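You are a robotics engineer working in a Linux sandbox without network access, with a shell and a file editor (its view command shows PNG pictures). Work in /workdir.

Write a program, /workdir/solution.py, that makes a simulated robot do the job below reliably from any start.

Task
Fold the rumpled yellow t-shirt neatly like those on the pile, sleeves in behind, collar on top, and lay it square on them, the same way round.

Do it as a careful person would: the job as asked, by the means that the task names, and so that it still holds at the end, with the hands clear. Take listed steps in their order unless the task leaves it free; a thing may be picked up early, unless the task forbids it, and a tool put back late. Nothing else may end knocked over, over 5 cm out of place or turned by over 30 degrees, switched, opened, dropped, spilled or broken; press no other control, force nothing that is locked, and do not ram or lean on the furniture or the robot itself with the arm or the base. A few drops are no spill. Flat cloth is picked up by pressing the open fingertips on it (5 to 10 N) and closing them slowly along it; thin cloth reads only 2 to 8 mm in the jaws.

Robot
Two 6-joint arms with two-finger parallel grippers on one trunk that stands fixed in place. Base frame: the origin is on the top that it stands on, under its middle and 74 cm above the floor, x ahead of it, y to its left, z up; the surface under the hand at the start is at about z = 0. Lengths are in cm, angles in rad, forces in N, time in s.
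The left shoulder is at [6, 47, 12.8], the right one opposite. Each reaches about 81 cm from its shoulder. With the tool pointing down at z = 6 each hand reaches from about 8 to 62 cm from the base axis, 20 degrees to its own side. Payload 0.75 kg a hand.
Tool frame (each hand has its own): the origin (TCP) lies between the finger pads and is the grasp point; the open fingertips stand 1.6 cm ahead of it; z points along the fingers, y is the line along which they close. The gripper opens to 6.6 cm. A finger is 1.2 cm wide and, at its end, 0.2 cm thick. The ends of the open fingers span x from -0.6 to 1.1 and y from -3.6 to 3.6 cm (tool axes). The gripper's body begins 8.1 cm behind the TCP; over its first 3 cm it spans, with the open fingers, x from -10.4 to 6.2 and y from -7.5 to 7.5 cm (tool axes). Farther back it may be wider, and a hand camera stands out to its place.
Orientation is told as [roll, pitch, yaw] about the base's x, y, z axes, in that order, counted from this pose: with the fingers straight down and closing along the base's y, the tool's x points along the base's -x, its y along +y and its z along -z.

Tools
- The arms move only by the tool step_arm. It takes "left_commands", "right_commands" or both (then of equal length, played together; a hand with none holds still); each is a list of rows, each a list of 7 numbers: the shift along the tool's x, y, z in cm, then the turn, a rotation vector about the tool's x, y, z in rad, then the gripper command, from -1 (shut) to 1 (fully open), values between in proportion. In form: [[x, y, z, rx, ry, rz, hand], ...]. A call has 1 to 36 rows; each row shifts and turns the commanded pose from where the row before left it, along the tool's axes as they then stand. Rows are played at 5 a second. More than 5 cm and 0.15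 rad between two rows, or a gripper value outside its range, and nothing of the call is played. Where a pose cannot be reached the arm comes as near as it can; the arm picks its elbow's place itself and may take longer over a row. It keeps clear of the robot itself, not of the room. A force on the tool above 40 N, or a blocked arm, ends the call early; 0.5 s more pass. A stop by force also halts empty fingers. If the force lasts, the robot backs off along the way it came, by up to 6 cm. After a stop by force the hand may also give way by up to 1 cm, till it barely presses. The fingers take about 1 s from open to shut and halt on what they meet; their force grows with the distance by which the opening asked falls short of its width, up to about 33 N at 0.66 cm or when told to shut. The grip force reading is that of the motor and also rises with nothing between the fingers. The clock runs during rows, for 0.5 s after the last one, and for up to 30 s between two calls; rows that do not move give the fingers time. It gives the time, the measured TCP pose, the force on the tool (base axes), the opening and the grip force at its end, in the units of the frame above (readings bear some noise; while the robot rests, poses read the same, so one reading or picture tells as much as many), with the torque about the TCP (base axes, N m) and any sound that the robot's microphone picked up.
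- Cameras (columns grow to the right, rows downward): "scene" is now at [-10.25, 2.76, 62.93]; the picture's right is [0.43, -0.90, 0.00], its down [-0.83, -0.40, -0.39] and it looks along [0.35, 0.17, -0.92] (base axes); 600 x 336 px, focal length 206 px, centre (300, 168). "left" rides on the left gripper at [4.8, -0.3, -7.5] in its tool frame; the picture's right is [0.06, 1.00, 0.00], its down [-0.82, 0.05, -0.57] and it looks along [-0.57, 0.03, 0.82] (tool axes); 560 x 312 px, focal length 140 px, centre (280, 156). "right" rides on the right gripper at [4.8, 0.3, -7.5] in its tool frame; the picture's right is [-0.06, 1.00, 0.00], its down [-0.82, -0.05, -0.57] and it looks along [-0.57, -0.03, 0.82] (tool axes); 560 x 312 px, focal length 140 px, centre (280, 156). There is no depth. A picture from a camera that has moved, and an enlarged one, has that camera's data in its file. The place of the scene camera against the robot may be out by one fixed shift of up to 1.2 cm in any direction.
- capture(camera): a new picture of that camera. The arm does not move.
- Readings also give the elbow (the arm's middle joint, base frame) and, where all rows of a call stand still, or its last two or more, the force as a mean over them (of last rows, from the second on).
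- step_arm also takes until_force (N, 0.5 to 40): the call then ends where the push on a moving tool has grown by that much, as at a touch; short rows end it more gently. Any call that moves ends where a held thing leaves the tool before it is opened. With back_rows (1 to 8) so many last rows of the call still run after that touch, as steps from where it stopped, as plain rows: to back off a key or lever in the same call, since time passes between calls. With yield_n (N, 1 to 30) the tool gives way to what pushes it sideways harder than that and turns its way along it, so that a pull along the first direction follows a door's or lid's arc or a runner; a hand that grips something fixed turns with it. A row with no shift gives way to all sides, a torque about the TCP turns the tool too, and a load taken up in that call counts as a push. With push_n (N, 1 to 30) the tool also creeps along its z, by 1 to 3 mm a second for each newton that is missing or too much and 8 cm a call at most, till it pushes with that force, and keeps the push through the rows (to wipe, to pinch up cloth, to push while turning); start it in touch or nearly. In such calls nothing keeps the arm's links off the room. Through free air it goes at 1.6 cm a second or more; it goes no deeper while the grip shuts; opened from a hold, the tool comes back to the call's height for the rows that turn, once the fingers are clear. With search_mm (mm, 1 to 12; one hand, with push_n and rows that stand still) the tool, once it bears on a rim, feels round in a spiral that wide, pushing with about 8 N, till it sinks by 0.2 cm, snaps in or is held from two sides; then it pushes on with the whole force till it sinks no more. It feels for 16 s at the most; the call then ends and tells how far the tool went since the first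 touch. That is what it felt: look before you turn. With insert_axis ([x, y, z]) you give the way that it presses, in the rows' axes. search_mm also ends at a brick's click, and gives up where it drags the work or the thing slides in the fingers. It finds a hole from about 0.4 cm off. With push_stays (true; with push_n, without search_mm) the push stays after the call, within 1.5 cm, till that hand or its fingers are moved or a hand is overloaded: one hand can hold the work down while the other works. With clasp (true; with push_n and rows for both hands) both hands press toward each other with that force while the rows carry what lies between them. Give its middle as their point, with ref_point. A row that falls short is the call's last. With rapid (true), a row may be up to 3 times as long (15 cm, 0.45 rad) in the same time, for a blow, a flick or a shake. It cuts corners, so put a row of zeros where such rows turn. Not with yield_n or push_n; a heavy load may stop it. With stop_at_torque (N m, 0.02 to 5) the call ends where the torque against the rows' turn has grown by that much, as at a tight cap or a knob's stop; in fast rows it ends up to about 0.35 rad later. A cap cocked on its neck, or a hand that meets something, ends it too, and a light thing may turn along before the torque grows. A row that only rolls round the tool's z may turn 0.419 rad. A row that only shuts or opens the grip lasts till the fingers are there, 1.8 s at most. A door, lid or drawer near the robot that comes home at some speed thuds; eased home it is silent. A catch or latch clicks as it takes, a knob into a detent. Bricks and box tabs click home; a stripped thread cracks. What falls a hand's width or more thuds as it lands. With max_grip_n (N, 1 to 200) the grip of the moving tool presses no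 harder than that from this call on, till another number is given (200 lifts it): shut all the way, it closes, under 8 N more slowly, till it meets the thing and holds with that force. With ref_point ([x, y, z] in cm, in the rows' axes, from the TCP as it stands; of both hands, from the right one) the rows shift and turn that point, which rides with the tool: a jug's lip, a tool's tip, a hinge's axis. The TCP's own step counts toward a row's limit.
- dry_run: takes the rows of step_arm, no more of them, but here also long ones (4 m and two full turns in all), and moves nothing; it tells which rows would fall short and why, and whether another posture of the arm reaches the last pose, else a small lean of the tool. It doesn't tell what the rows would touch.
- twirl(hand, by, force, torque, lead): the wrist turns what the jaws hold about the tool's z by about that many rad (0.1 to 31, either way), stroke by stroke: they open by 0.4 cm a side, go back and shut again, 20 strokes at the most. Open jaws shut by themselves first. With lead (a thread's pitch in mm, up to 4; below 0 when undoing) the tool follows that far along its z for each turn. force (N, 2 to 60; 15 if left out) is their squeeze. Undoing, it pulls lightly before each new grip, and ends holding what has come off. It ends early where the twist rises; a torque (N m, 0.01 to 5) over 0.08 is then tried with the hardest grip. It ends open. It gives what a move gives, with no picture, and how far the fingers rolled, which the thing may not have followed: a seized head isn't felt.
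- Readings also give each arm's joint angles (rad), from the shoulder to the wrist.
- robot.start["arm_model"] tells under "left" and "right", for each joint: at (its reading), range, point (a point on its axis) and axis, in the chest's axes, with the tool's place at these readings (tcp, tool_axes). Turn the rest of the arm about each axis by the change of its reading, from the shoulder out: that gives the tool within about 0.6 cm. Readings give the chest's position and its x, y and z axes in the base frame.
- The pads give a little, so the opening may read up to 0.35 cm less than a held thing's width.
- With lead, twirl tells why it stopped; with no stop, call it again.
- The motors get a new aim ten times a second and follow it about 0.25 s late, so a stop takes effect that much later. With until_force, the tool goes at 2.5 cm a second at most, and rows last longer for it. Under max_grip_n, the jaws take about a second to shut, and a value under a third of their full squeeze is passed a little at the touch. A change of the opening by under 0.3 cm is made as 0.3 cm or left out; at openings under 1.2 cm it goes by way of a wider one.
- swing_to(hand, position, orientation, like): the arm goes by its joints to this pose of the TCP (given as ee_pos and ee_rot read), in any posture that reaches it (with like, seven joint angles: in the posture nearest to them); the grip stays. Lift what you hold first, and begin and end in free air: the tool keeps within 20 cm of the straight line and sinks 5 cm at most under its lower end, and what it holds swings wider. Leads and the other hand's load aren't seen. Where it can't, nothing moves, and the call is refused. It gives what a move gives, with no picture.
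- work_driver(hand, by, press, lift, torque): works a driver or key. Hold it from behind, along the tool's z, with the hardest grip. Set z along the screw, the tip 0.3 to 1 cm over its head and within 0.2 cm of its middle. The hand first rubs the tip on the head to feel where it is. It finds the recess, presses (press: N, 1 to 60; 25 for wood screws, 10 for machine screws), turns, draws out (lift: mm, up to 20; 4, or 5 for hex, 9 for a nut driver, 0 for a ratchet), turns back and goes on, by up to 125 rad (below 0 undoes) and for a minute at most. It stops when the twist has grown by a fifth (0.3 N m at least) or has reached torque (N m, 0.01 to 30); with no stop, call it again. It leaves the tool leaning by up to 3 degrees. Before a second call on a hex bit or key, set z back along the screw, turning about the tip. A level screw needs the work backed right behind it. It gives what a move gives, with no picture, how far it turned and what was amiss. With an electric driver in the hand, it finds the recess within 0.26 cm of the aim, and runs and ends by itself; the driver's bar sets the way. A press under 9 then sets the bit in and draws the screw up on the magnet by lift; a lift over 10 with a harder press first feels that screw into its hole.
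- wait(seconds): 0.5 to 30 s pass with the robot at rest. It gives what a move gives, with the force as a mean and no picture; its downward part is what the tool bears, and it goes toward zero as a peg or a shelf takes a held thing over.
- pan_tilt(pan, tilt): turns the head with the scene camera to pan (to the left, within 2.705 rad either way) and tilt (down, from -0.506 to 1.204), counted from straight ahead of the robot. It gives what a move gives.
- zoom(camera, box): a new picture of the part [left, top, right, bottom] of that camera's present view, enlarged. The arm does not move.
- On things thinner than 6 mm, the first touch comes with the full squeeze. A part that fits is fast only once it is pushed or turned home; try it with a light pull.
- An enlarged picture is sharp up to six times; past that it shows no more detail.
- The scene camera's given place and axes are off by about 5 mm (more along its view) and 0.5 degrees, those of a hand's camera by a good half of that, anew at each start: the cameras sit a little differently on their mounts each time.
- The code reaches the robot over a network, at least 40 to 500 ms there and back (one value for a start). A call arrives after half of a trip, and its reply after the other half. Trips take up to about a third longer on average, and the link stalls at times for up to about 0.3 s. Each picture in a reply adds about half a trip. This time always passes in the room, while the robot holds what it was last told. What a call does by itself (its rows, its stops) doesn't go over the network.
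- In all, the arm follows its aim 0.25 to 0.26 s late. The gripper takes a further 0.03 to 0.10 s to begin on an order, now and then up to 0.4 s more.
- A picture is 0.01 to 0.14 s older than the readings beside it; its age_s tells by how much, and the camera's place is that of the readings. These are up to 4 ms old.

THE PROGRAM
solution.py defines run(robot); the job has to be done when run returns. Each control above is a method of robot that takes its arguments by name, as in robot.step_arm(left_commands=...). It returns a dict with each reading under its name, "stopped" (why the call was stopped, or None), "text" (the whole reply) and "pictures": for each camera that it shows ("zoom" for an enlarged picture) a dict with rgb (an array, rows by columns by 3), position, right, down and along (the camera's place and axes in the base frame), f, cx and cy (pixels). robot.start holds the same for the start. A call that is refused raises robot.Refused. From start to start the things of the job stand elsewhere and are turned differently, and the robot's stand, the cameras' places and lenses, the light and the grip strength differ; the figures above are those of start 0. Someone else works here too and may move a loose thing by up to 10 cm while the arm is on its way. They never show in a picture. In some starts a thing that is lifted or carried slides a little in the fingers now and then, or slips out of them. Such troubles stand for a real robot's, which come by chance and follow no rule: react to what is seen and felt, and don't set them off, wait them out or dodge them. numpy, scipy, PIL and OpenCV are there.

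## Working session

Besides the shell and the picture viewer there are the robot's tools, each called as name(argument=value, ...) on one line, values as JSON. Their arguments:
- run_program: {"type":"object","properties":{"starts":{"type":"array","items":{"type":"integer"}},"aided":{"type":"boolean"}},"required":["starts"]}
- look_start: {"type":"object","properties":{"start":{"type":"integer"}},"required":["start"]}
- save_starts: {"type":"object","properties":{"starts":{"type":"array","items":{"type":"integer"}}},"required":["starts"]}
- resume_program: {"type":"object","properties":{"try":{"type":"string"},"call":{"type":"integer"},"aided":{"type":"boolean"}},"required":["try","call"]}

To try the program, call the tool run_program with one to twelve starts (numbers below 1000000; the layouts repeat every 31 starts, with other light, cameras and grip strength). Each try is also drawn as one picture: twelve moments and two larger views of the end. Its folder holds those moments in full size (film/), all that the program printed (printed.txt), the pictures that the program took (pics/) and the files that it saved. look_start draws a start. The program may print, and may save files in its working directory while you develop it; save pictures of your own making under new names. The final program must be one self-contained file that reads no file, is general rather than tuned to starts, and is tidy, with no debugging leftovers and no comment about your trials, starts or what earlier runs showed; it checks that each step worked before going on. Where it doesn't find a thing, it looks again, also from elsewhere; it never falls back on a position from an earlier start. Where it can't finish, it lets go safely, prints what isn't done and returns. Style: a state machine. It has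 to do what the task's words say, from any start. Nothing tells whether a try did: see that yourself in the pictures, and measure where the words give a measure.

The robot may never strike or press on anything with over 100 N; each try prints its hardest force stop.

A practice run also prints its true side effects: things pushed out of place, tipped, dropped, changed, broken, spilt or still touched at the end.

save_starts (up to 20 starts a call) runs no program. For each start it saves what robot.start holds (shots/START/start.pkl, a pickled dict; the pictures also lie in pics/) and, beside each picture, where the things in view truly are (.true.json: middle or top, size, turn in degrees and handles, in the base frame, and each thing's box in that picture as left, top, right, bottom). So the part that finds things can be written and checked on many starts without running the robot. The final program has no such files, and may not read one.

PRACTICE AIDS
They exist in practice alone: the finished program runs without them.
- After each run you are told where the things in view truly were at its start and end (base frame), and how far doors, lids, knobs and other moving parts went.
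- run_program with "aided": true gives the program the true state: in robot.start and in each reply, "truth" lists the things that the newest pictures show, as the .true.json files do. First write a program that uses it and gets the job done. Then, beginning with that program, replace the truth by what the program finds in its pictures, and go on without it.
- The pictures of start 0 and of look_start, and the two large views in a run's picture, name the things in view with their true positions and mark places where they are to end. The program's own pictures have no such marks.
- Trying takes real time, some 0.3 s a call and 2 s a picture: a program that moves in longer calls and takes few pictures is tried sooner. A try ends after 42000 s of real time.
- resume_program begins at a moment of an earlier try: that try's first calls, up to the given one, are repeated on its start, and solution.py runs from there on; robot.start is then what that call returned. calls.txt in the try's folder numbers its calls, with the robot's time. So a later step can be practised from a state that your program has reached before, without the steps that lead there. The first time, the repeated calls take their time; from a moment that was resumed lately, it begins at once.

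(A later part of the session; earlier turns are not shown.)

```bash
cd /workdir; cat src/a_geometry.py src/b_motion.py
```

```text
import math

import cv2
import numpy as np
from scipy.optimize import least_squares
from scipy.spatial.transform import Rotation

SIDES = ("left", "right")
OTHER = {"left": "right", "right": "left"}
SIGN = {"left": 1.0, "right": -1.0}
UP = np.array([0.0, 0.0, 1.0])

# The robot (cm, rad).
SHOULDER = {side: np.array([6.0, 47.0 * SIGN[side], 12.8]) for side in SIDES}
UPPER_ARM, FOREARM, HAND = 30.6, 30.0, 21.6
WRIST_REACH = 58.0
WRIST_BEND = 2.08
TOOL_DOWN = np.diag([-1.0, 1.0, -1.0])
FULL_OPENING = 6.6
FINGERTIP = np.array([0.25, 0.0, 1.6])
GRIPPER_HULL = np.array(
    [[6.2, 0, -7], [2.5, 7.5, -8.1], [2.5, -7.5, -8.1], [-2.5, 7.5, -8.1], [-2.5, -7.5, -8.1],
     [2.5, 0, -8.1], [2, 4, -4], [2, -4, -4], [-10.4, 2.5, -8.1], [-10.4, -2.5, -8.1],
     [-13, 0, -12], [4, 0, -14], [4, 4, -20], [4, -4, -20]]) - FINGERTIP
POST_FOOT, POST_TOP = np.array([1.0, 0.0, 0.0]), np.array([-16.0, 0.0, 52.0])
POST_RADIUS, POST_FOOT_RADIUS, ARM_FOOT_RADIUS = 2.5, 5.0, 10.7


class Setback(Exception):
    """A step did not work; the job looks again and goes on from what it sees."""


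# ---------------------------------------------------------------- geometry

def unit(vector):
    vector = np.asarray(vector, float)
    return vector / (np.linalg.norm(vector, axis=-1, keepdims=True) + 1e-9)


def heading(vector):
    return math.atan2(vector[1], vector[0])


def direction(angle):
    return np.stack([np.cos(angle), np.sin(angle)], -1)


def wrapped(angle, period=2 * math.pi):
    return (angle + period / 2) % period - period / 2


def at_height(xy, z):
    xy = np.asarray(xy, float)[..., :2]
    return np.concatenate([xy, np.broadcast_to(z, xy.shape[:-1])[..., None]], -1)


def turn(rotation_vector):
    return Rotation.from_rotvec(rotation_vector).as_matrix()


def turn_between(start, end):
    """The rotation vector, in the axes of start, that leads from start to end."""
    return Rotation.from_matrix(start.T @ end).as_rotvec()


def tool_axes(yaw, tilt):
    """The tool leaning by tilt towards yaw, its fingers closing level and across yaw."""
    angles = np.stack(np.broadcast_arrays(-np.asarray(tilt, float), yaw), -1)
    return Rotation.from_euler("yz", angles).as_matrix() @ TOOL_DOWN


def bearing(side, point):
    return heading(np.asarray(point)[:2] - SHOULDER[side][:2])


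def outward(side, point, tilt):
    """The pose at point with the tool leaning straight away from the arm's shoulder."""
    return np.asarray(point, float), tool_axes(bearing(side, point), tilt)


def arm_posture(side, point, axes):
    """Shoulder-to-wrist distance and wrist bend for one pose or many."""
    wrist = point - HAND * axes[..., 2] - SHOULDER[side]
    span = np.linalg.norm(wrist, axis=-1)
    inner = np.arccos(np.clip((span ** 2 + FOREARM ** 2 - UPPER_ARM ** 2) / (2 * span * FOREARM), -1, 1))
    slope = np.arctan2(np.hypot(wrist[..., 0], wrist[..., 1]), wrist[..., 2]) + inner
    forearm = at_height(unit(wrist[..., :2]) * np.sin(slope)[..., None], np.cos(slope))
    return span, np.arccos(np.clip((forearm * axes[..., 2]).sum(-1), -1, 1))


def within_reach(side, point, axes):
    """The nearest pose that the arm holds without stretching out or overbending its wrist."""
    for _ in range(400):
        span, bend = arm_posture(side, point, axes)
        if span <= WRIST_REACH and bend <= WRIST_BEND:
            break
        away = unit(point - SHOULDER[side])
        if axes[:, 2] @ away > 0.9:
            point = point - 0.1 * away
        else:
            axes = turn(0.01 * unit(np.cross(axes[:, 2], away))) @ axes
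    return point, axes


def post_distance(points):
    """The distance of points from the post that carries the head."""
    along = POST_TOP - POST_FOOT
    share = np.clip((points - POST_FOOT) @ along / (along @ along), 0, 1.3)
    return np.linalg.norm(points - POST_FOOT - share[..., None] * along, axis=-1) - POST_RADIUS


def excess(values):
    """The squares of what lies above zero."""
    return np.maximum(values, 0) ** 2


def box_distance(local, half_size):
    """Signed distance of points from a rectangle about the origin."""
    beyond = np.abs(local) - half_size
    return np.linalg.norm(np.maximum(beyond, 0), axis=-1) + np.minimum(beyond.max(-1), 0)


class Frame:
    """Axes on the table: v runs towards a shirt's collar and u to the right of that."""

    def __init__(self, origin, angle):
        self.origin = np.asarray(origin, float)
        self.angle = float(angle)
        self.v = direction(self.angle)
        self.u = np.array([self.v[1], -self.v[0]])

    def world(self, local):
        local = np.asarray(local, float)
        return self.origin + local[..., :1] * self.u + local[..., 1:] * self.v

    def local(self, points):
        offset = np.asarray(points, float)[..., :2] - self.origin
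        return np.stack([offset @ self.u, offset @ self.v], -1)


# ---------------------------------------------------------------- motion

class Arms:
    """Moves both hands through poses, each the fingertips' place and the tool's axes in the base frame."""

    ROW_SHIFT, ROW_TURN, ROWS_PER_CALL = 4.5, 0.14, 36
    PRESS_DEPTH = 0.6

    def __init__(self, robot):
        self.robot = robot
        self.reading = robot.start
        self.aim = {side: self.pose(side) for side in SIDES}
        self.opening = {side: self.width(side) if self.width(side) > 1.5 else 0.0 for side in SIDES}

    def pose(self, side):
        axes = Rotation.from_euler("xyz", self.reading[side + "_ee_rot"]).as_matrix() @ TOOL_DOWN
        return np.array(self.reading[side + "_ee_pos"], float) + axes @ FINGERTIP, axes

    def place(self, side):
        return self.pose(side)[0]

    def width(self, side):
        return float(self.reading[side + "_grip_width"])

    def holds_cloth(self, side):
        return self.opening[side] == 0 and self.width(side) > 0.04

    def wait(self, seconds):
        self.reading = self.robot.wait(seconds=seconds)

    def play(self, tracks, **options):
        """Plays one (point, axes, opening) per row and hand; tells whether a stop ended it."""
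        count = len(next(iter(tracks.values())))
        for first in range(0, count, self.ROWS_PER_CALL):
            commands, passed = {}, {}
            for side, track in tracks.items():
                point, axes = self.aim[side]
                passed[side] = [(point, axes, self.opening[side])] + track[first:first + self.ROWS_PER_CALL]
                rows = []
                for next_point, next_axes, opening in passed[side][1:]:
                    shift = next_point - point - (next_axes - axes) @ FINGERTIP
                    rows.append([*(axes.T @ shift).tolist(), *turn_between(axes, next_axes).tolist(),
                                 float(np.clip(2 * opening / FULL_OPENING - 1, -1, 1))])
                    point, axes = next_point, next_axes
                commands[side + "_commands"] = rows
            self.reading = self.robot.step_arm(**commands, **options)
            stopped = bool(self.reading["stopped"])
            for side, poses in passed.items():
                self.aim[side], self.opening[side] = poses[-1][:2], poses[-1][2]
                if stopped:
                    self.aim[side] = self._where_stopped(side, poses)
            if stopped:
                return True
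        return False

    def _where_stopped(self, side, poses):
        """The pose on the commanded line that lies nearest to where the tool is."""
        point, axes = self.pose(side)
        line = [pose for start, end in zip(poses, poses[1:]) for pose in self._between(start, end, 8)]
        best = min(line, key=lambda pose: np.linalg.norm(pose[0] - point)
                   + 5 * np.linalg.norm(turn_between(pose[1], axes)))
        return best[:2] if np.linalg.norm(best[0] - point) < 2.5 else (point, axes)

    @staticmethod
    def _between(start, end, count):
        twist = turn_between(start[1], end[1])
        return [(start[0] + (end[0] - start[0]) * t, start[1] @ turn(twist * t), end[2])
                for t in np.arange(1, count + 1) / count]

    def move(self, ways, speed=ROW_SHIFT, openings=None, rest=0, **options):
        """Takes the hands together through their lists of (point, axes), at speed cm a row."""
        sides = list(ways)
        opening = {side: (openings or {}).get(side, self.opening[side]) for side in sides}
        fine = {side: [] for side in sides}
        here = {side: (*self.aim[side], opening[side]) for side in sides}
        for index in range(max(map(len, ways.values()))):
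            goal = {}
            for side in sides:
                point, axes = ways[side][min(index, len(ways[side]) - 1)]
                goal[side] = (np.asarray(point, float), here[side][1] if axes is None else axes, opening[side])
            count = 1 + int(8 * max(self._rows_needed(here[side], goal[side], speed) for side in sides))
            for side in sides:
                fine[side] += [(*within_reach(side, point, axes), width)
                               for point, axes, width in self._between(here[side], goal[side], count)]
            here = goal
        tracks = {side: [] for side in sides}
        last = {side: self.aim[side] for side in sides}
        count = len(fine[sides[0]])
        for index in range(count):
            if index + 1 == count or max(
                    self._rows_needed(last[side], fine[side][index + 1], speed) for side in sides) > 1:
                steps = math.ceil(max(self._rows_needed(last[side], fine[side][index], self.ROW_SHIFT)
                                      for side in sides) + 1e-9)
                for side in sides:
                    tracks[side] += self._between(last[side], fine[side][index], steps)
                    last[side] = fine[side][index]
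        stopped = self.play({side: track + track[-1:] * rest for side, track in tracks.items()}, **options)
        if not stopped:
            self._check_arrival(sides)
        elif "until_force" not in options:
            raise Setback("a move was stopped: " + str(self.reading["stopped"]))
        return stopped

    def _rows_needed(self, start, end, speed):
        return max(np.linalg.norm(end[0] - start[0]) / speed,
                   np.linalg.norm(turn_between(start[1], end[1])) / self.ROW_TURN)

    def _check_arrival(self, sides):
        for side in sides:
            if np.linalg.norm(self.place(side) - self.aim[side][0]) > 4.5:
                self.aim[side] = self.pose(side)
                raise Setback(f"the {side} hand fell short of its pose")

    def settle(self, goals, tolerance=0.35):
        """Takes out what the soft joints leave between the hands and their goals."""
        errors = {side: goal - self.place(side) for side, goal in goals.items()}
        ways = {side: [(self.aim[side][0] + np.clip(error, -2, 2), None)]
                for side, error in errors.items() if np.linalg.norm(error) > tolerance}
        if ways:
            self.move(ways)

    def set_opening(self, openings):
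        self.play({side: [(*self.aim[side], opening)] for side, opening in openings.items()})

    def press_and_shut(self, heights, force):
        """Lowers the open fingertips to the cloth, presses lightly and shuts them slowly."""
        tracks = {}
        for side, height in heights.items():
            point, axes = self.aim[side]
            drop = np.clip(self.place(side)[2] - height, 0, 8) * UP
            opening = self.opening[side]
            tracks[side] = ([(point - 0.6 * drop, axes, opening)] + [(point - drop, axes, opening)] * 5
                            + [(point - drop, axes, opening * part) for part in (0.6, 0.3, 0.0)])
        stopped = self.play(tracks, push_n=force)
        for side in heights:
            point, axes = self.aim[side]
            sunk = (self.place(side)[2] - self.PRESS_DEPTH - point[2]) / axes[2, 2]
            self.aim[side] = point + sunk * axes[:, 2], axes
        if stopped:
            raise Setback("a pinch was stopped: " + str(self.reading["stopped"]))

    def swing(self, side, point, axes):
        """Goes to a pose by the joints, which also frees an arm that is stuck."""
        angles = Rotation.from_matrix(axes @ TOOL_DOWN).as_euler("xyz")
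        self.reading = self.robot.swing_to(hand=side, position=(point - axes @ FINGERTIP).tolist(),
                                           orientation=angles.tolist())
        self.aim[side] = (point, axes) if np.linalg.norm(self.place(side) - point) < 3 else self.pose(side)
```

```bash
cd /workdir; cat src/c_vision.py src/d_pattern.py
```

```text
# ---------------------------------------------------------------- pictures

class View:
    """One picture with its camera, put right by a shift and a small turn of the camera."""

    def __init__(self, picture, correction=np.zeros(6)):
        self.rgb = np.asarray(picture["rgb"])
        self.position = np.asarray(picture["position"], float) + correction[:3]
        self.axes = np.array([picture[key] for key in ("right", "down", "along")], float).T @ turn(correction[3:])
        self.f = float(picture["f"])
        self.centre = np.array([picture["cx"], picture["cy"]], float)

    def pixel(self, points):
        local = (np.asarray(points, float) - self.position) @ self.axes
        return self.centre + self.f * local[..., :2] / np.maximum(local[..., 2:], 1e-3)

    def ray(self, pixels):
        return unit(at_height((np.asarray(pixels, float) - self.centre) / self.f, 1.0) @ self.axes.T)

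    def on_plane(self, pixels, point, normal):
        rays = self.ray(pixels)
        return self.position + rays * (((point - self.position) @ normal) / (rays @ normal))[..., None]

    def sample(self, image, points):
        """The values of an image of this view at a 2-D array of points in the room."""
        where = np.clip(self.pixel(points) - 0.5, -1e4, 1e4).astype(np.float32)
        return cv2.remap(image, where[..., 0], where[..., 1], cv2.INTER_LINEAR)

    def covered_by(self, corners):
        """The pixels inside the convex hull of some points in the room."""
        mask = np.zeros(self.rgb.shape[:2], np.uint8)
        if ((corners - self.position) @ self.axes[:, 2]).min() > 1:
            cv2.fillConvexPoly(mask, cv2.convexHull(np.round(self.pixel(corners) - 0.5).astype(np.int32)), 1)
        return mask > 0


class Grid:
    """A raster over a rectangle of a plane; rows run along the first coordinate."""

    def __init__(self, low, high, per_cm):
        self.low, self.per_cm = np.asarray(low, float), per_cm
        self.shape = tuple(np.ceil((np.asarray(high) - self.low) * per_cm).astype(int))

    def points(self, cells=None):
        if cells is None:
            cells = np.stack(np.indices(self.shape), -1)
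        return self.low + cells / self.per_cm

    def cells(self, points):
        return (np.asarray(points, float)[..., :2] - self.low) * self.per_cm

    def filled(self, polygon):
        mask = np.zeros(self.shape, np.uint8)
        cv2.fillPoly(mask, [np.round(16 * self.cells(polygon)[:, ::-1]).astype(np.int32)], 1, shift=4)
        return mask > 0


class Region:
    """A patch of a plane, with its outline and the signed distance from it (negative inside)."""

    def __init__(self, grid, mask):
        self.grid, self.mask = grid, mask
        inside = mask.astype(np.uint8)
        outer = cv2.distanceTransform(1 - inside, cv2.DIST_L2, cv2.DIST_MASK_PRECISE)
        inner = cv2.distanceTransform(inside, cv2.DIST_L2, cv2.DIST_MASK_PRECISE)
        self.field = cv2.GaussianBlur(np.where(mask, 0.5 - inner, outer - 0.5) / grid.per_cm, (0, 0), 0.8)
        contour = max(cv2.findContours(inside, cv2.RETR_EXTERNAL, cv2.CHAIN_APPROX_NONE)[0], key=len)
        self.outline = resampled(grid.points(contour[:, 0, ::-1]), 0.25)
        self.area = mask.sum() / grid.per_cm ** 2
        self.centre = grid.points(np.argwhere(mask).mean(0))

    def distance(self, points):
        cells = self.grid.cells(points)
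        held = np.clip(cells, 0, np.array(self.grid.shape) - 1.001)
        whole = held.astype(int)
        i, j = whole[..., 0], whole[..., 1]
        a, b = held[..., 0] - i, held[..., 1] - j
        field = self.field
        return ((field[i, j] * (1 - b) + field[i, j + 1] * b) * (1 - a)
                + (field[i + 1, j] * (1 - b) + field[i + 1, j + 1] * b) * a
                + np.abs(cells - held).sum(-1) / self.grid.per_cm)

    def nearest_edge(self, point):
        return self.outline[np.linalg.norm(self.outline - point, axis=1).argmin()]


def resampled(polygon, spacing):
    """Evenly spaced points round a closed polygon."""
    closed = np.vstack([polygon, polygon[:1]])
    along = np.concatenate([[0], np.cumsum(np.linalg.norm(np.diff(closed, axis=0), axis=1))])
    marks = np.linspace(0, along[-1], max(3, round(along[-1] / spacing)), endpoint=False)
    return np.stack([np.interp(marks, along, closed[:, k]) for k in (0, 1)], -1)


def yellow(rgb):
    """The pixels of the cloth's colour, in light and in shade."""
    red, green, blue = cv2.split(cv2.GaussianBlur(rgb.astype(np.float32), (0, 0), 0.8))
    return ((np.minimum(red, 1.25 * green) - blue > 0.27 * red + 5) & (green < 1.13 * red) & (green > 0.48 * red))


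def opened(mask, size):
    kernel = cv2.getStructuringElement(cv2.MORPH_ELLIPSE, (size, size))
    return cv2.morphologyEx(mask.astype(np.uint8), cv2.MORPH_OPEN, kernel) > 0


def widened(mask, size):
    return cv2.dilate(mask.astype(np.uint8), cv2.getStructuringElement(cv2.MORPH_ELLIPSE, (size, size))) > 0


def patches(mask, least=1):
    """The connected parts of a mask with their holes filled, the largest first."""
    contours = cv2.findContours(mask.astype(np.uint8), cv2.RETR_EXTERNAL, cv2.CHAIN_APPROX_NONE)[0]
    return [cv2.drawContours(np.zeros(mask.shape, np.uint8), [contour], -1, 1, cv2.FILLED) > 0
            for contour in sorted(contours, key=cv2.contourArea, reverse=True) if cv2.contourArea(contour) >= least]


# ---------------------------------------------------------------- the shirt's pattern

# Half of the flat shirt's outline (cm): u from its middle line, v from its hem.
NECK, COLLAR_TIP, COLLAR_FOOT = (0.0, 43.0), (5.6, 44.0), (7.0, 43.0)
SHOULDER_TIP, CUFF_TOP, CUFF_FOOT = (13.2, 40.3), (24.5, 33.0), (18.8, 24.5)
ARMPIT, HEM_CORNER = (15.3, 26.0), (15.3, 0.0)
HALF_OUTLINE = np.array([NECK, COLLAR_TIP, COLLAR_FOOT, SHOULDER_TIP, CUFF_TOP, CUFF_FOOT, ARMPIT, HEM_CORNER])
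OUTLINE = np.vstack([HALF_OUTLINE, HALF_OUTLINE[:0:-1] * (-1, 1)])
MIDDLE = np.array([0.0, 22.0])
PATTERN_GRID = Grid((-45, -20), (45, 65), 4)
PATTERN = Region(PATTERN_GRID, PATTERN_GRID.filled(OUTLINE))
KNOTS = np.array([(u, v) for u in (-15, 0, 15) for v in (0, 14, 28, 42)] + [(-24, 30), (24, 30)], float)


def mirrored(points, crease):
    """Points reflected in a crease, given as the angle of its outward normal and its offset."""
    normal = direction(crease[0])
    return points - 2 * (points @ normal - crease[1])[..., None] * normal


def beyond(points, crease):
    return points @ direction(crease[0]) - crease[1]


class Fit:
    """The pattern laid on a silhouette: placed, slightly warped and folded along at most one crease."""

    def __init__(self, silhouette, frame, crease):
        self.silhouette, self.frame, self.crease = silhouette, frame, crease
        self.warp = np.zeros_like(KNOTS)
        self.edge = silhouette.outline[::4]
        self.rim = resampled(OUTLINE, 1.5)
        self.rigid_error = self.error = math.inf

    def _shift(self, local):
        weights = np.exp(-((local[..., None, :] - KNOTS) ** 2).sum(-1) / (2 * 9.0 ** 2))
        return weights @ self.warp / (weights.sum(-1, keepdims=True) + 0.05)

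    def unfolded(self, local):
        local = np.asarray(local, float)
        return self.frame.world(local + self._shift(local))

    def world(self, local):
        points = self.unfolded(local)
        if self.crease is None:
            return points
        return np.where(beyond(points, self.crease)[..., None] > 0, mirrored(points, self.crease), points)

    def _pattern_distance(self, points):
        local = self.frame.local(points)
        return PATTERN.distance(local - self._shift(local - self._shift(local)))

    def gaps(self):
        """How far the silhouette's edge is from the pattern's, and the pattern is outside it."""
        off_edge = self._pattern_distance(self.edge)
        if self.crease is not None:
            off_edge = np.minimum(off_edge, self._pattern_distance(mirrored(self.edge, self.crease)))
            off_edge = np.maximum(off_edge, beyond(self.edge, self.crease))
        return np.concatenate([off_edge, np.maximum(self.silhouette.distance(self.world(self.rim)), 0)])

    def refine(self, warped):
        def residuals(values):
            self.frame = Frame(values[:2], values[2])
            if self.crease is not None:
                self.crease = values[3:5]
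            if warped:
                self.warp = values[5:].reshape(-1, 2)
            return np.concatenate([self.gaps(), 0.3 * self.warp.ravel()])

        start = [*self.frame.origin, self.frame.angle, *((0, 0) if self.crease is None else self.crease)]
        start = np.concatenate([start, self.warp.ravel() if warped else []])
        scale = np.concatenate([[1, 1, 0.04, 0.03, 1], np.ones(len(start) - 5)])
        best = least_squares(lambda step: residuals(start + step * scale), np.zeros(len(start)),
                             loss="soft_l1", f_scale=0.7, max_nfev=25).x
        residuals(start + best * scale)
        self.error = float(np.sqrt(np.mean(np.minimum(np.abs(self.gaps()), 4) ** 2)))
        if not warped:
            self.rigid_error = self.error
        return self

    def lies_single(self, local, margin):
        """Whether no other part of the shirt lies within margin of a point of the pattern."""
        if self.crease is None:
            return True
        point = self.unfolded(local)
        return bool(self._pattern_distance(mirrored(point, self.crease)) > margin)


def likely_creases(silhouette):
    """The long straight stretches of the silhouette's hull."""
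    hull = cv2.convexHull(silhouette.outline.astype(np.float32))
    corners = cv2.approxPolyDP(hull, 1.6, True)[:, 0].astype(float)
    creases = []
    for start, end in zip(corners, np.roll(corners, -1, 0)):
        normal = unit([end[1] - start[1], start[0] - end[0]])
        normal *= np.sign((start - silhouette.centre) @ normal)
        if np.linalg.norm(end - start) > 13:
            creases.append(np.array([heading(normal), start @ normal]))
    return creases


def rough_frames(silhouette, crease, count):
    """The best few placings of the pattern from a coarse search."""
    edge, rim = resampled(silhouette.outline, 4.0), resampled(OUTLINE, 5.0) - MIDDLE
    span = 6 if crease is None else 15
    steps = np.arange(-span, span + 1, 2.5)
    middles = silhouette.centre + np.stack(np.meshgrid(steps, steps), -1).reshape(-1, 1, 2)
    found = []
    for angle in np.radians(np.arange(0, 360, 10)):
        frame = Frame((0, 0), angle)
        off_edge = PATTERN.distance(frame.local(edge - middles) + MIDDLE)
        laid = middles + frame.world(rim)
        if crease is not None:
            off_edge = np.minimum(off_edge, PATTERN.distance(frame.local(mirrored(edge, crease) - middles) + MIDDLE))
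            off_edge = np.maximum(off_edge, beyond(edge, crease))
            laid = np.where(beyond(laid, crease)[..., None] > 0, mirrored(laid, crease), laid)
        cost = np.minimum(np.abs(off_edge), 4).mean(1) + np.clip(silhouette.distance(laid), 0, 4).mean(1)
        found.append((cost.min(), Frame(middles[cost.argmin(), 0] - frame.world(MIDDLE), angle)))
    dips = [entry for k, entry in enumerate(found) if entry[0] <= min(found[k - 1][0], found[(k + 1) % 36][0])]
    return [frame for _, frame in sorted(dips, key=lambda entry: entry[0])[:count]]


def fit_pattern(silhouette):
    """The ways in which the shirt, flat or folded once, explains a silhouette; the best first."""
    fits = [Fit(silhouette, frame, crease).refine(False)
            for crease in [None] + likely_creases(silhouette) for frame in rough_frames(silhouette, crease, 3)]
    fits.sort(key=lambda fit: fit.rigid_error)
    chosen = fits[:4] + [fit for fit in fits[4:] if fit.crease is None][:1]
    return sorted((fit.refine(True) for fit in chosen), key=lambda fit: fit.error + fit.rigid_error)


class Body:
    """The trunk of a shirt that lies spread out, fitted without regard to the sleeves."""

    HEM = np.array([(u, 0.0) for u in np.linspace(-13, 13, 11)])
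    FLANKS = np.array([(u, v) for u in (-15.3, 15.3) for v in np.linspace(2, 21, 8)])
    TOP = np.array([(u, np.interp(abs(u), *HALF_OUTLINE[:4].T)) for u in np.linspace(-11, 11, 12)])
    RIM = np.vstack([HEM, FLANKS, TOP])

    def __init__(self, silhouette):
        def residuals(values):
            self.frame = Frame(values[:2], values[2] / 20)
            self.strain = values[3:] / 20
            return np.concatenate([silhouette.distance(self.world(self.RIM)), 0.8 * values[3:]])

        starts = [np.array([*Frame(silhouette.centre, angle).world((0, -v)), 20 * angle, 0, 0, 0])
                  for angle in np.radians(np.arange(0, 360, 10)) for v in (21, 24)]
        starts.sort(key=lambda values: np.minimum(np.abs(residuals(values)), 4).sum())
        best = min((least_squares(residuals, start, loss="soft_l1", f_scale=0.5, max_nfev=30) for start in starts[:8]),
                   key=lambda result: result.cost)
        self.gaps = residuals(best.x)[:len(self.RIM)]
        self.error = float(np.sqrt(np.mean(self.gaps ** 2)))

    def world(self, local):
        across, along, shear = self.strain
        return self.frame.world(np.asarray(local, float) @ np.array([[1 + across, shear], [0, 1 + along]]))
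```

```bash
cd /workdir; cat src/e_room.py src/f_plan.py src/g_hands.py
```

```text
# ---------------------------------------------------------------- the camera, the pile and the table

TABLE_GRID = Grid((-30, -70), (75, 70), 2)
CLOTH_HEIGHT = 0.5


def fingertip_pixel(view, backdrop, tip, axes):
    """Where the end of the shut fingers shows against the backdrop, or None."""
    expected = view.pixel(tip)
    along = unit(expected - view.pixel(tip - 4 * axes[:, 2]))
    per_cm = view.f / np.linalg.norm(tip - view.position)
    pixels = np.stack(np.indices(view.rgb.shape[:2])[::-1], -1) + 0.5
    before = backdrop.sample(backdrop.rgb, view.position + 50 * view.ray(pixels))
    ratio = ((cv2.GaussianBlur(view.rgb, (0, 0), 1.5) + 8.0) / (before + 8.0)).min(-1)
    ratio = np.clip(200 * ratio, 0, 200).astype(np.uint8)
    near = np.linalg.norm(pixels - expected, axis=-1) < 5 * per_cm
    if near.sum() < 100:
        return None
    limit = cv2.threshold(ratio[near], 0, 1, cv2.THRESH_OTSU)[0]
    fingers = patches(opened(near & (ratio <= limit), 5), per_cm ** 2)
    if not fingers:
        return None
    found = pixels[fingers[0]]
    reach = found @ along
    end = found[reach > reach.max() - 0.35 * per_cm].mean(0)
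    end += along * (reach.max() - end @ along)
    return end if np.linalg.norm(end - expected) < 4 * per_cm else None


def camera_correction(sightings):
    """The shift and turn of the scene camera that best explain (picture, point, pixel) sightings."""
    def residuals(correction):
        misses = []
        for picture, point, pixel in sightings:
            view = View(picture, correction)
            misses.append((view.pixel(point) - pixel) * np.linalg.norm(point - view.position) / view.f / 0.35)
        return np.concatenate(misses)

    spread = np.array([1.0, 1.0, 1.0, 0.012, 0.012, 0.012])
    best = least_squares(lambda x: np.concatenate([residuals(x * spread), x]), np.zeros(6),
                         loss="soft_l1", f_scale=1.5).x * spread
    return best, float(np.median(np.linalg.norm(residuals(best).reshape(-1, 2), axis=1)) * 0.35)


class Pile:
    """The stack of folded shirts; its frame lies in the middle of the top one."""

    HALF_SIZE = np.array([9.2, 11.2])
    PRINT = np.array([0.0, -4.8])
    HEIGHT = 6.2

    def __init__(self, frame):
        self.frame = frame

    def corners(self, margin=0.0, height=HEIGHT):
        ring = self.frame.world(np.array([(1, 1), (-1, 1), (-1, -1), (1, -1)]) * (self.HALF_SIZE + margin))
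        return np.vstack([at_height(ring, height), at_height(ring, 0.0)])

    def distance(self, points):
        return box_distance(self.frame.local(points), self.HALF_SIZE + 0.5)


def top_of_pile(view):
    """The yellow patches at the pile's height that bear a print: (cloth, print) pairs of regions."""
    grid = Grid(TABLE_GRID.low, (75, 70), 5)
    cloth = view.sample(255 * yellow(view.rgb).astype(np.uint8), at_height(grid.points(), Pile.HEIGHT)) > 127
    colours = view.sample(view.rgb, at_height(grid.points(), Pile.HEIGHT))
    found = []
    for patch in patches(cloth, 200 * grid.per_cm ** 2):
        marks = opened(patch & ~cloth & (colours.max(-1) > 0.4 * np.median(colours[patch & cloth][:, 0])), 7)
        marks = patches(widened(marks, 9), 35 * grid.per_cm ** 2)
        if marks:
            found.append((Region(grid, patch), Region(grid, marks[0])))
    return sorted(found, key=lambda pair: -pair[1].area)


def fit_pile(view, cloth, mark):
    """Fits the top shirt's edges that face away from the camera, with the print off its middle."""
    along = np.linspace(-0.7, 0.7, 12)[:, None]
    outwards = np.repeat([(1, 0), (-1, 0), (0, -1), (0, 1)], len(along), axis=0)
    rim = (outwards + np.tile(along, (4, 1)) * outwards[:, ::-1]) * (Pile.HALF_SIZE - (0.3, 0.4))

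    def residuals(values):
        frame = Frame(values[:2], values[2] / 10)
        gaps = cloth.distance(frame.world(rim))
        hides_side = ((rim - frame.local(view.position)) * outwards).sum(-1) > 2
        gaps = np.where(hides_side, gaps, np.maximum(gaps, 0) + 0.1 * np.minimum(gaps, 0))
        return np.concatenate([gaps, np.tile(frame.local(mark.centre) - Pile.PRINT, 12)])

    starts = [np.array([*Frame(mark.centre, angle).world(-Pile.PRINT), 10 * angle])
              for angle in np.radians(np.arange(0, 360, 6))]
    start = min(starts, key=lambda values: np.minimum(np.abs(residuals(values)), 3).sum())
    best = least_squares(residuals, start, loss="cauchy", f_scale=0.6, diff_step=1e-3)
    return Pile(Frame(best.x[:2], wrapped(best.x[2] / 10))), float(np.abs(best.fun).mean())


class Table:
    """How far a point is from the table's edge and from the things that stand on it."""

    def __init__(self, view):
        floor = at_height(TABLE_GRID.points(), 0.0)
        cloth = widened(view.sample(255 * yellow(view.rgb).astype(np.uint8), floor) > 0, 9)
        tone = np.log(cv2.medianBlur(view.sample(view.rgb, floor), 5) + 6.0)
        change = tone - np.median(tone[widened(cloth, 21) & ~cloth], axis=0)
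        light = change.mean(-1)
        hue = np.linalg.norm(change - light[..., None], axis=-1)
        bare = patches(opened((np.abs(light + 0.2) < 0.8) & (hue < 0.12 - 0.1 * np.minimum(light, 0)), 5))[0]
        top = TABLE_GRID.filled(cv2.convexHull(TABLE_GRID.points()[bare].astype(np.float32))[:, 0])
        things = opened(top & ~bare & ~cloth, 9)
        things |= np.linalg.norm(floor, axis=-1) < POST_FOOT_RADIUS
        for shoulder in SHOULDER.values():
            things |= np.linalg.norm(floor[..., :2] - shoulder[:2], axis=-1) < ARM_FOOT_RADIUS
        self.top, self.things = Region(TABLE_GRID, top), Region(TABLE_GRID, things)


class Sight:
    """The shirt as one close-up shows it."""

    def __init__(self, view, silhouette):
        self.view, self.silhouette = view, silhouette


class Eyes:
    """The scene camera and what it has shown of the pile and the table."""

    PAN, TILT = 0.0, 1.2

    def __init__(self, robot):
        self.robot = robot
        self.correction = np.zeros(6)
        self.overview = self.pile = self.table = None

    def turn_head(self, pan=PAN, tilt=TILT):
        self.robot.pan_tilt(pan=pan, tilt=tilt)

    def capture(self):
        self.overview = View(self.robot.capture(camera="scene")["pictures"]["scene"], self.correction)
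        return self.overview

    def enlarge(self, points, margin):
        """The raw picture of the part of the view that holds these points."""
        around = np.reshape(points, (-1, 1, 3)) + margin * np.array([(1, 1, 0), (1, -1, 0), (-1, 1, 0), (-1, -1, 0)])
        pixels = self.overview.pixel(around.reshape(-1, 3))
        size = np.array(self.overview.rgb.shape[1::-1])
        low = np.clip(pixels.min(0), 0, size - 20)
        high = np.clip(pixels.max(0), low + 20, size)
        return self.robot.zoom(camera="scene", box=[*low.tolist(), *high.tolist()])["pictures"]["zoom"]

    def close_up(self, points, margin):
        return View(self.enlarge(points, margin), self.correction)

    def find_pile(self):
        """Looks for the pile in the newest overview; keeps the last sighting if it is covered."""
        found = [fit_pile(self.overview, *pair) for pair in top_of_pile(self.overview)]
        pile, error = min(found, key=lambda entry: entry[1], default=(None, math.inf))
        if error < 0.8:
            self.pile = pile
        return error < 0.8

    def _cloth(self, view, grid):
        mask = yellow(view.rgb) & ~view.covered_by(self.pile.corners(1.2))
        mask = view.sample(255 * mask.astype(np.uint8), at_height(grid.points(), CLOTH_HEIGHT)) > 127
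        return patches(opened(mask, 3), 30 * grid.per_cm ** 2)

    def find_shirt(self):
        """The shirt beside the pile, or None if the newest overview does not show it."""
        rough = self._cloth(self.overview, TABLE_GRID)
        if not rough:
            return None
        points = TABLE_GRID.points()[rough[0]]
        view = self.close_up(at_height(points[::7], 0.0), 4)
        grid = Grid(points.min(0) - 8, points.max(0) + 8, 6)
        fine = self._cloth(view, grid)
        return Sight(view, Region(grid, fine[0])) if fine else None


# ---------------------------------------------------------------- planning

YAWS = np.radians(np.arange(-150, 151, 5))
TILTS = np.radians(np.arange(-30, 51, 5))


def pose_costs(side, point, axes, pile, partner=None):
    """How awkward poses are: out of reach, or near the post, the pile, the table or the other hand."""
    span, bend = arm_posture(side, point + 1.5 * UP, axes)
    hull = point + np.einsum("...ij,kj->...ki", axes, GRIPPER_HULL)
    above_pile = np.maximum(pile.distance(hull), hull[..., 2] - Pile.HEIGHT)
    cost = 8 * excess(span - WRIST_REACH + 0.5) + 100 * excess(bend - WRIST_BEND + 0.05)
    cost += excess(3 - post_distance(hull).min(-1)) + excess(2 - above_pile.min(-1)) + excess(1 - hull[..., 2].min(-1))
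    if partner is not None:
        middle = (point[:2] + partner[:2]) / 2
        cost += excess(((hull[..., :2] - middle) @ unit(partner[:2] - middle)).max(-1) + 2)
    return cost


def stance(side, points, closing, pile, partners=None, leans=None, strictness=4.0):
    """The cost and tool axes for working at points in turn, with one yaw and closing along a line.

    leans are the level directions in which the tool should tilt at each point, times the tilt.
    """
    yaws = bearing(side, points[0]) + YAWS
    axes = tool_axes(np.repeat(yaws, len(TILTS)), np.tile(TILTS, len(yaws))).reshape(len(yaws), len(TILTS), 3, 3)
    total = strictness * wrapped(yaws + math.pi / 2 - closing, math.pi) ** 2 + 0.15 * YAWS ** 2
    chosen = []
    for index, point in enumerate(points):
        wanted = direction(yaws) @ (np.zeros(2) if leans is None else leans[index])
        cost = pose_costs(side, point, axes, pile, None if partners is None else partners[index])
        cost += 2 * (TILTS - wanted[:, None]) ** 2
        total += cost.min(1)
        chosen.append(cost.argmin(1))
    best = total.argmin()
    return float(total[best]), [axes[best, tilts[best]] for tilts in chosen]


def reach_cost(side, points, height=0.0):
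    """How awkward it is for a hand to work above these points of the table."""
    shoulder = SHOULDER[side][:2]
    offset = points - shoulder
    distance = np.linalg.norm(offset, axis=-1)
    post = (POST_FOOT + (POST_TOP - POST_FOOT) * (height + 8) / POST_TOP[2])[:2] - shoulder
    share = np.clip(offset @ post / distance ** 2, 0, 1)
    gap = np.linalg.norm(share[..., None] * offset - post, axis=-1)
    behind = (share < 1) & (SIGN[side] * (offset[..., 0] * post[1] - offset[..., 1] * post[0]) > 0)
    return (0.01 * excess(distance - 56) + 0.5 * excess(distance - 69) + 0.1 * excess(20 - distance)
            + 0.3 * excess(np.where(behind, 9 + gap, 9 - gap)))


def best_frame(eyes, footprint, reaches, angles):
    """The cost and frame that keep a footprint on free table and the hands at ease.

    reaches lists (hands, point, height): one of these hands has to get to that point of the frame.
    """
    points = TABLE_GRID.points()
    in_view = eyes.overview.on_plane(eyes.overview.pixel(eyes.pile.corners()), np.zeros(3), UP)[:, :2]
    hidden = Region(TABLE_GRID, TABLE_GRID.filled(cv2.convexHull(in_view.astype(np.float32))[:, 0]))
    things = np.minimum(eyes.table.things.field, eyes.pile.distance(points))
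    crowding = (excess(2 - things) + 0.1 * excess(6 - things) + 0.5 * excess(2.5 - hidden.field)
                + 0.6 * excess(eyes.table.top.field + 2) + 0.05 * excess(eyes.table.top.field + 6))
    middle = footprint.mean(0)
    middles = points[eyes.table.top.mask][:, :2]
    middles = middles[(np.abs(middles[:, 1]) < 45) & (middles[:, 0] > -5) & (middles % 1.5 == 0).all(1)]
    best = (math.inf, None)
    for angle in angles:
        frame = Frame((0, 0), angle)
        origins = middles - frame.world(middle)
        cells = np.clip(np.round(TABLE_GRID.cells(origins[:, None] + frame.world(footprint))).astype(int),
                        0, np.array(TABLE_GRID.shape) - 1)
        costs = crowding[cells[..., 0], cells[..., 1]]
        costs = 2 * costs.mean(1) + 0.2 * costs.max(1) + 0.01 * np.linalg.norm(middles - (20, 0), axis=1)
        for hands, point, height in reaches:
            costs += np.min([reach_cost(side, origins + frame.world(point), height) for side in hands], axis=0)
        best = min(best, (float(costs.min()), Frame(origins[costs.argmin()], angle)), key=lambda entry: entry[0])
    return best


def lattice(us, vs):
    return np.array([(u, v) for u in us for v in vs], float)


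def tips_of(silhouette, depth=3.0):
    """The corners of a silhouette, as (point, inward direction, sharpness)."""
    outline = silhouette.outline
    step = round(depth / 0.25)
    before, after = np.roll(outline, step, 0) - outline, np.roll(outline, -step, 0) - outline
    inwards = unit(unit(before) + unit(after))
    sharpness = np.where(silhouette.distance(outline + 0.5 * (before + after)) < 0,
                         math.pi - np.arccos(np.clip((unit(before) * unit(after)).sum(1), -1, 1)), 0)
    peaks = [k for k in range(len(outline))
             if sharpness[k] > 0.5 and sharpness[k] >= np.roll(sharpness, step - k)[:2 * step + 1].max()]
    return [(outline[k], inwards[k], float(sharpness[k])) for k in peaks]


# ---------------------------------------------------------------- handling cloth

class Hands:
    """Pinches cloth, carries it and lets go of it."""

    TRAVEL_HEIGHT, HOVER_HEIGHT, RELEASE_HEIGHT = 13.0, 2.6, 1.0
    REST = {side: outward(side, (33, 47 * SIGN[side], 24), 0.0) for side in SIDES}

    def __init__(self, arms):
        self.arms = arms

    def _route(self, side, point, axes):
        """A way to a pose above the things on the table, turning the wrist the way that is free."""
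        start, start_axes = self.arms.aim[side]
        start = at_height(start, max(start[2], self.TRAVEL_HEIGHT))
        end = at_height(point, max(point[2], self.TRAVEL_HEIGHT))
        middle = (start + end) / 2
        middle[0] = max(middle[0], min(20.0, 34.0 - abs(middle[1])))
        twists = [wrapped(heading(each[:, 1]) - math.pi / 2 - bearing(side, place))
                  for place, each in ((start, start_axes), (end, axes))]
        lean = np.cross(-UP, (start_axes[:, 2] + axes[:, 2]) / 2)
        halfway = turn(lean) @ tool_axes(bearing(side, middle) + sum(twists) / 2, 0.0)
        return [(start, start_axes), (middle, halfway), (end, axes), (point, axes)]

    def go(self, poses, openings=None):
        self.arms.move({side: self._route(side, *pose) for side, pose in poses.items()}, openings=openings)

    def park(self, sides=SIDES):
        away = [side for side in sides if np.linalg.norm(self.arms.aim[side][0] - self.REST[side][0]) > 1]
        if away:
            self.go({side: self.REST[side] for side in away})

    def pinch(self, poses, opening=4.0, force=6.0):
        """Pinches the cloth at these poses; tells which hands hold some."""
        arms = self.arms
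        above = {side: point + self.HOVER_HEIGHT * UP for side, (point, _) in poses.items()}
        self.go({side: (above[side], axes) for side, (_, axes) in poses.items()}, dict.fromkeys(poses, opening))
        arms.settle(above, 0.5)
        arms.press_and_shut({side: point[2] + 0.5 for side, (point, _) in poses.items()}, force)
        return [side for side in poses if arms.holds_cloth(side)]

    def let_go(self, sides, opening=3.5):
        """Opens the fingers and lifts them clear."""
        arms = self.arms
        arms.play({side: [(*arms.aim[side], opening)] * 2 for side in sides})
        arms.move({side: [(arms.aim[side][0] + 4 * UP, None)] for side in sides}, speed=2.5)

    def set_down(self, goals):
        """Brings the held cloth exactly to its goals and lets go."""
        self.arms.settle(goals)
        self.let_go(list(goals))

    def fold_over(self, ends, rise):
        """Carries the pinched cloth through a low arch to the end poses."""
        ways = {}
        for side, (end, end_axes) in ends.items():
            start, axes = self.arms.aim[side]
            start = at_height(start, self.arms.place(side)[2] + 0.5)
            twist = turn_between(axes, end_axes)
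            height = rise * np.linalg.norm((end - start)[:2]) / 2 + 0.8
            ways[side] = [(start + (end - start) * share + height * math.sin(angle) * UP, axes @ turn(twist * share))
                          for angle in np.linspace(0, math.pi, 11)[1:] for share in [(1 - math.cos(angle)) / 2]]
        self.arms.move(ways, speed=2.0)

    def lay(self, frame, spots, axes, length, drag, speed=3.0, end_height=1.5, base=0.0):
        """Lays hanging cloth of this length along the frame's v, so that the hands end on their spots."""
        ways = {side: [] for side in spots}
        for share in np.linspace(0, 1, 9):
            height = base + end_height + (length + 1.5 - end_height) * (1 - share ** 1.35)
            for side, spot in spots.items():
                place = frame.world(np.array(spot) - (0, (length + drag) * (1 - share)))
                ways[side].append((at_height(place, height), axes[side]))
        self.arms.move({side: way[:1] for side, way in ways.items()}, rest=2)
        self.arms.move({side: way[1:] for side, way in ways.items()}, speed=speed)
```

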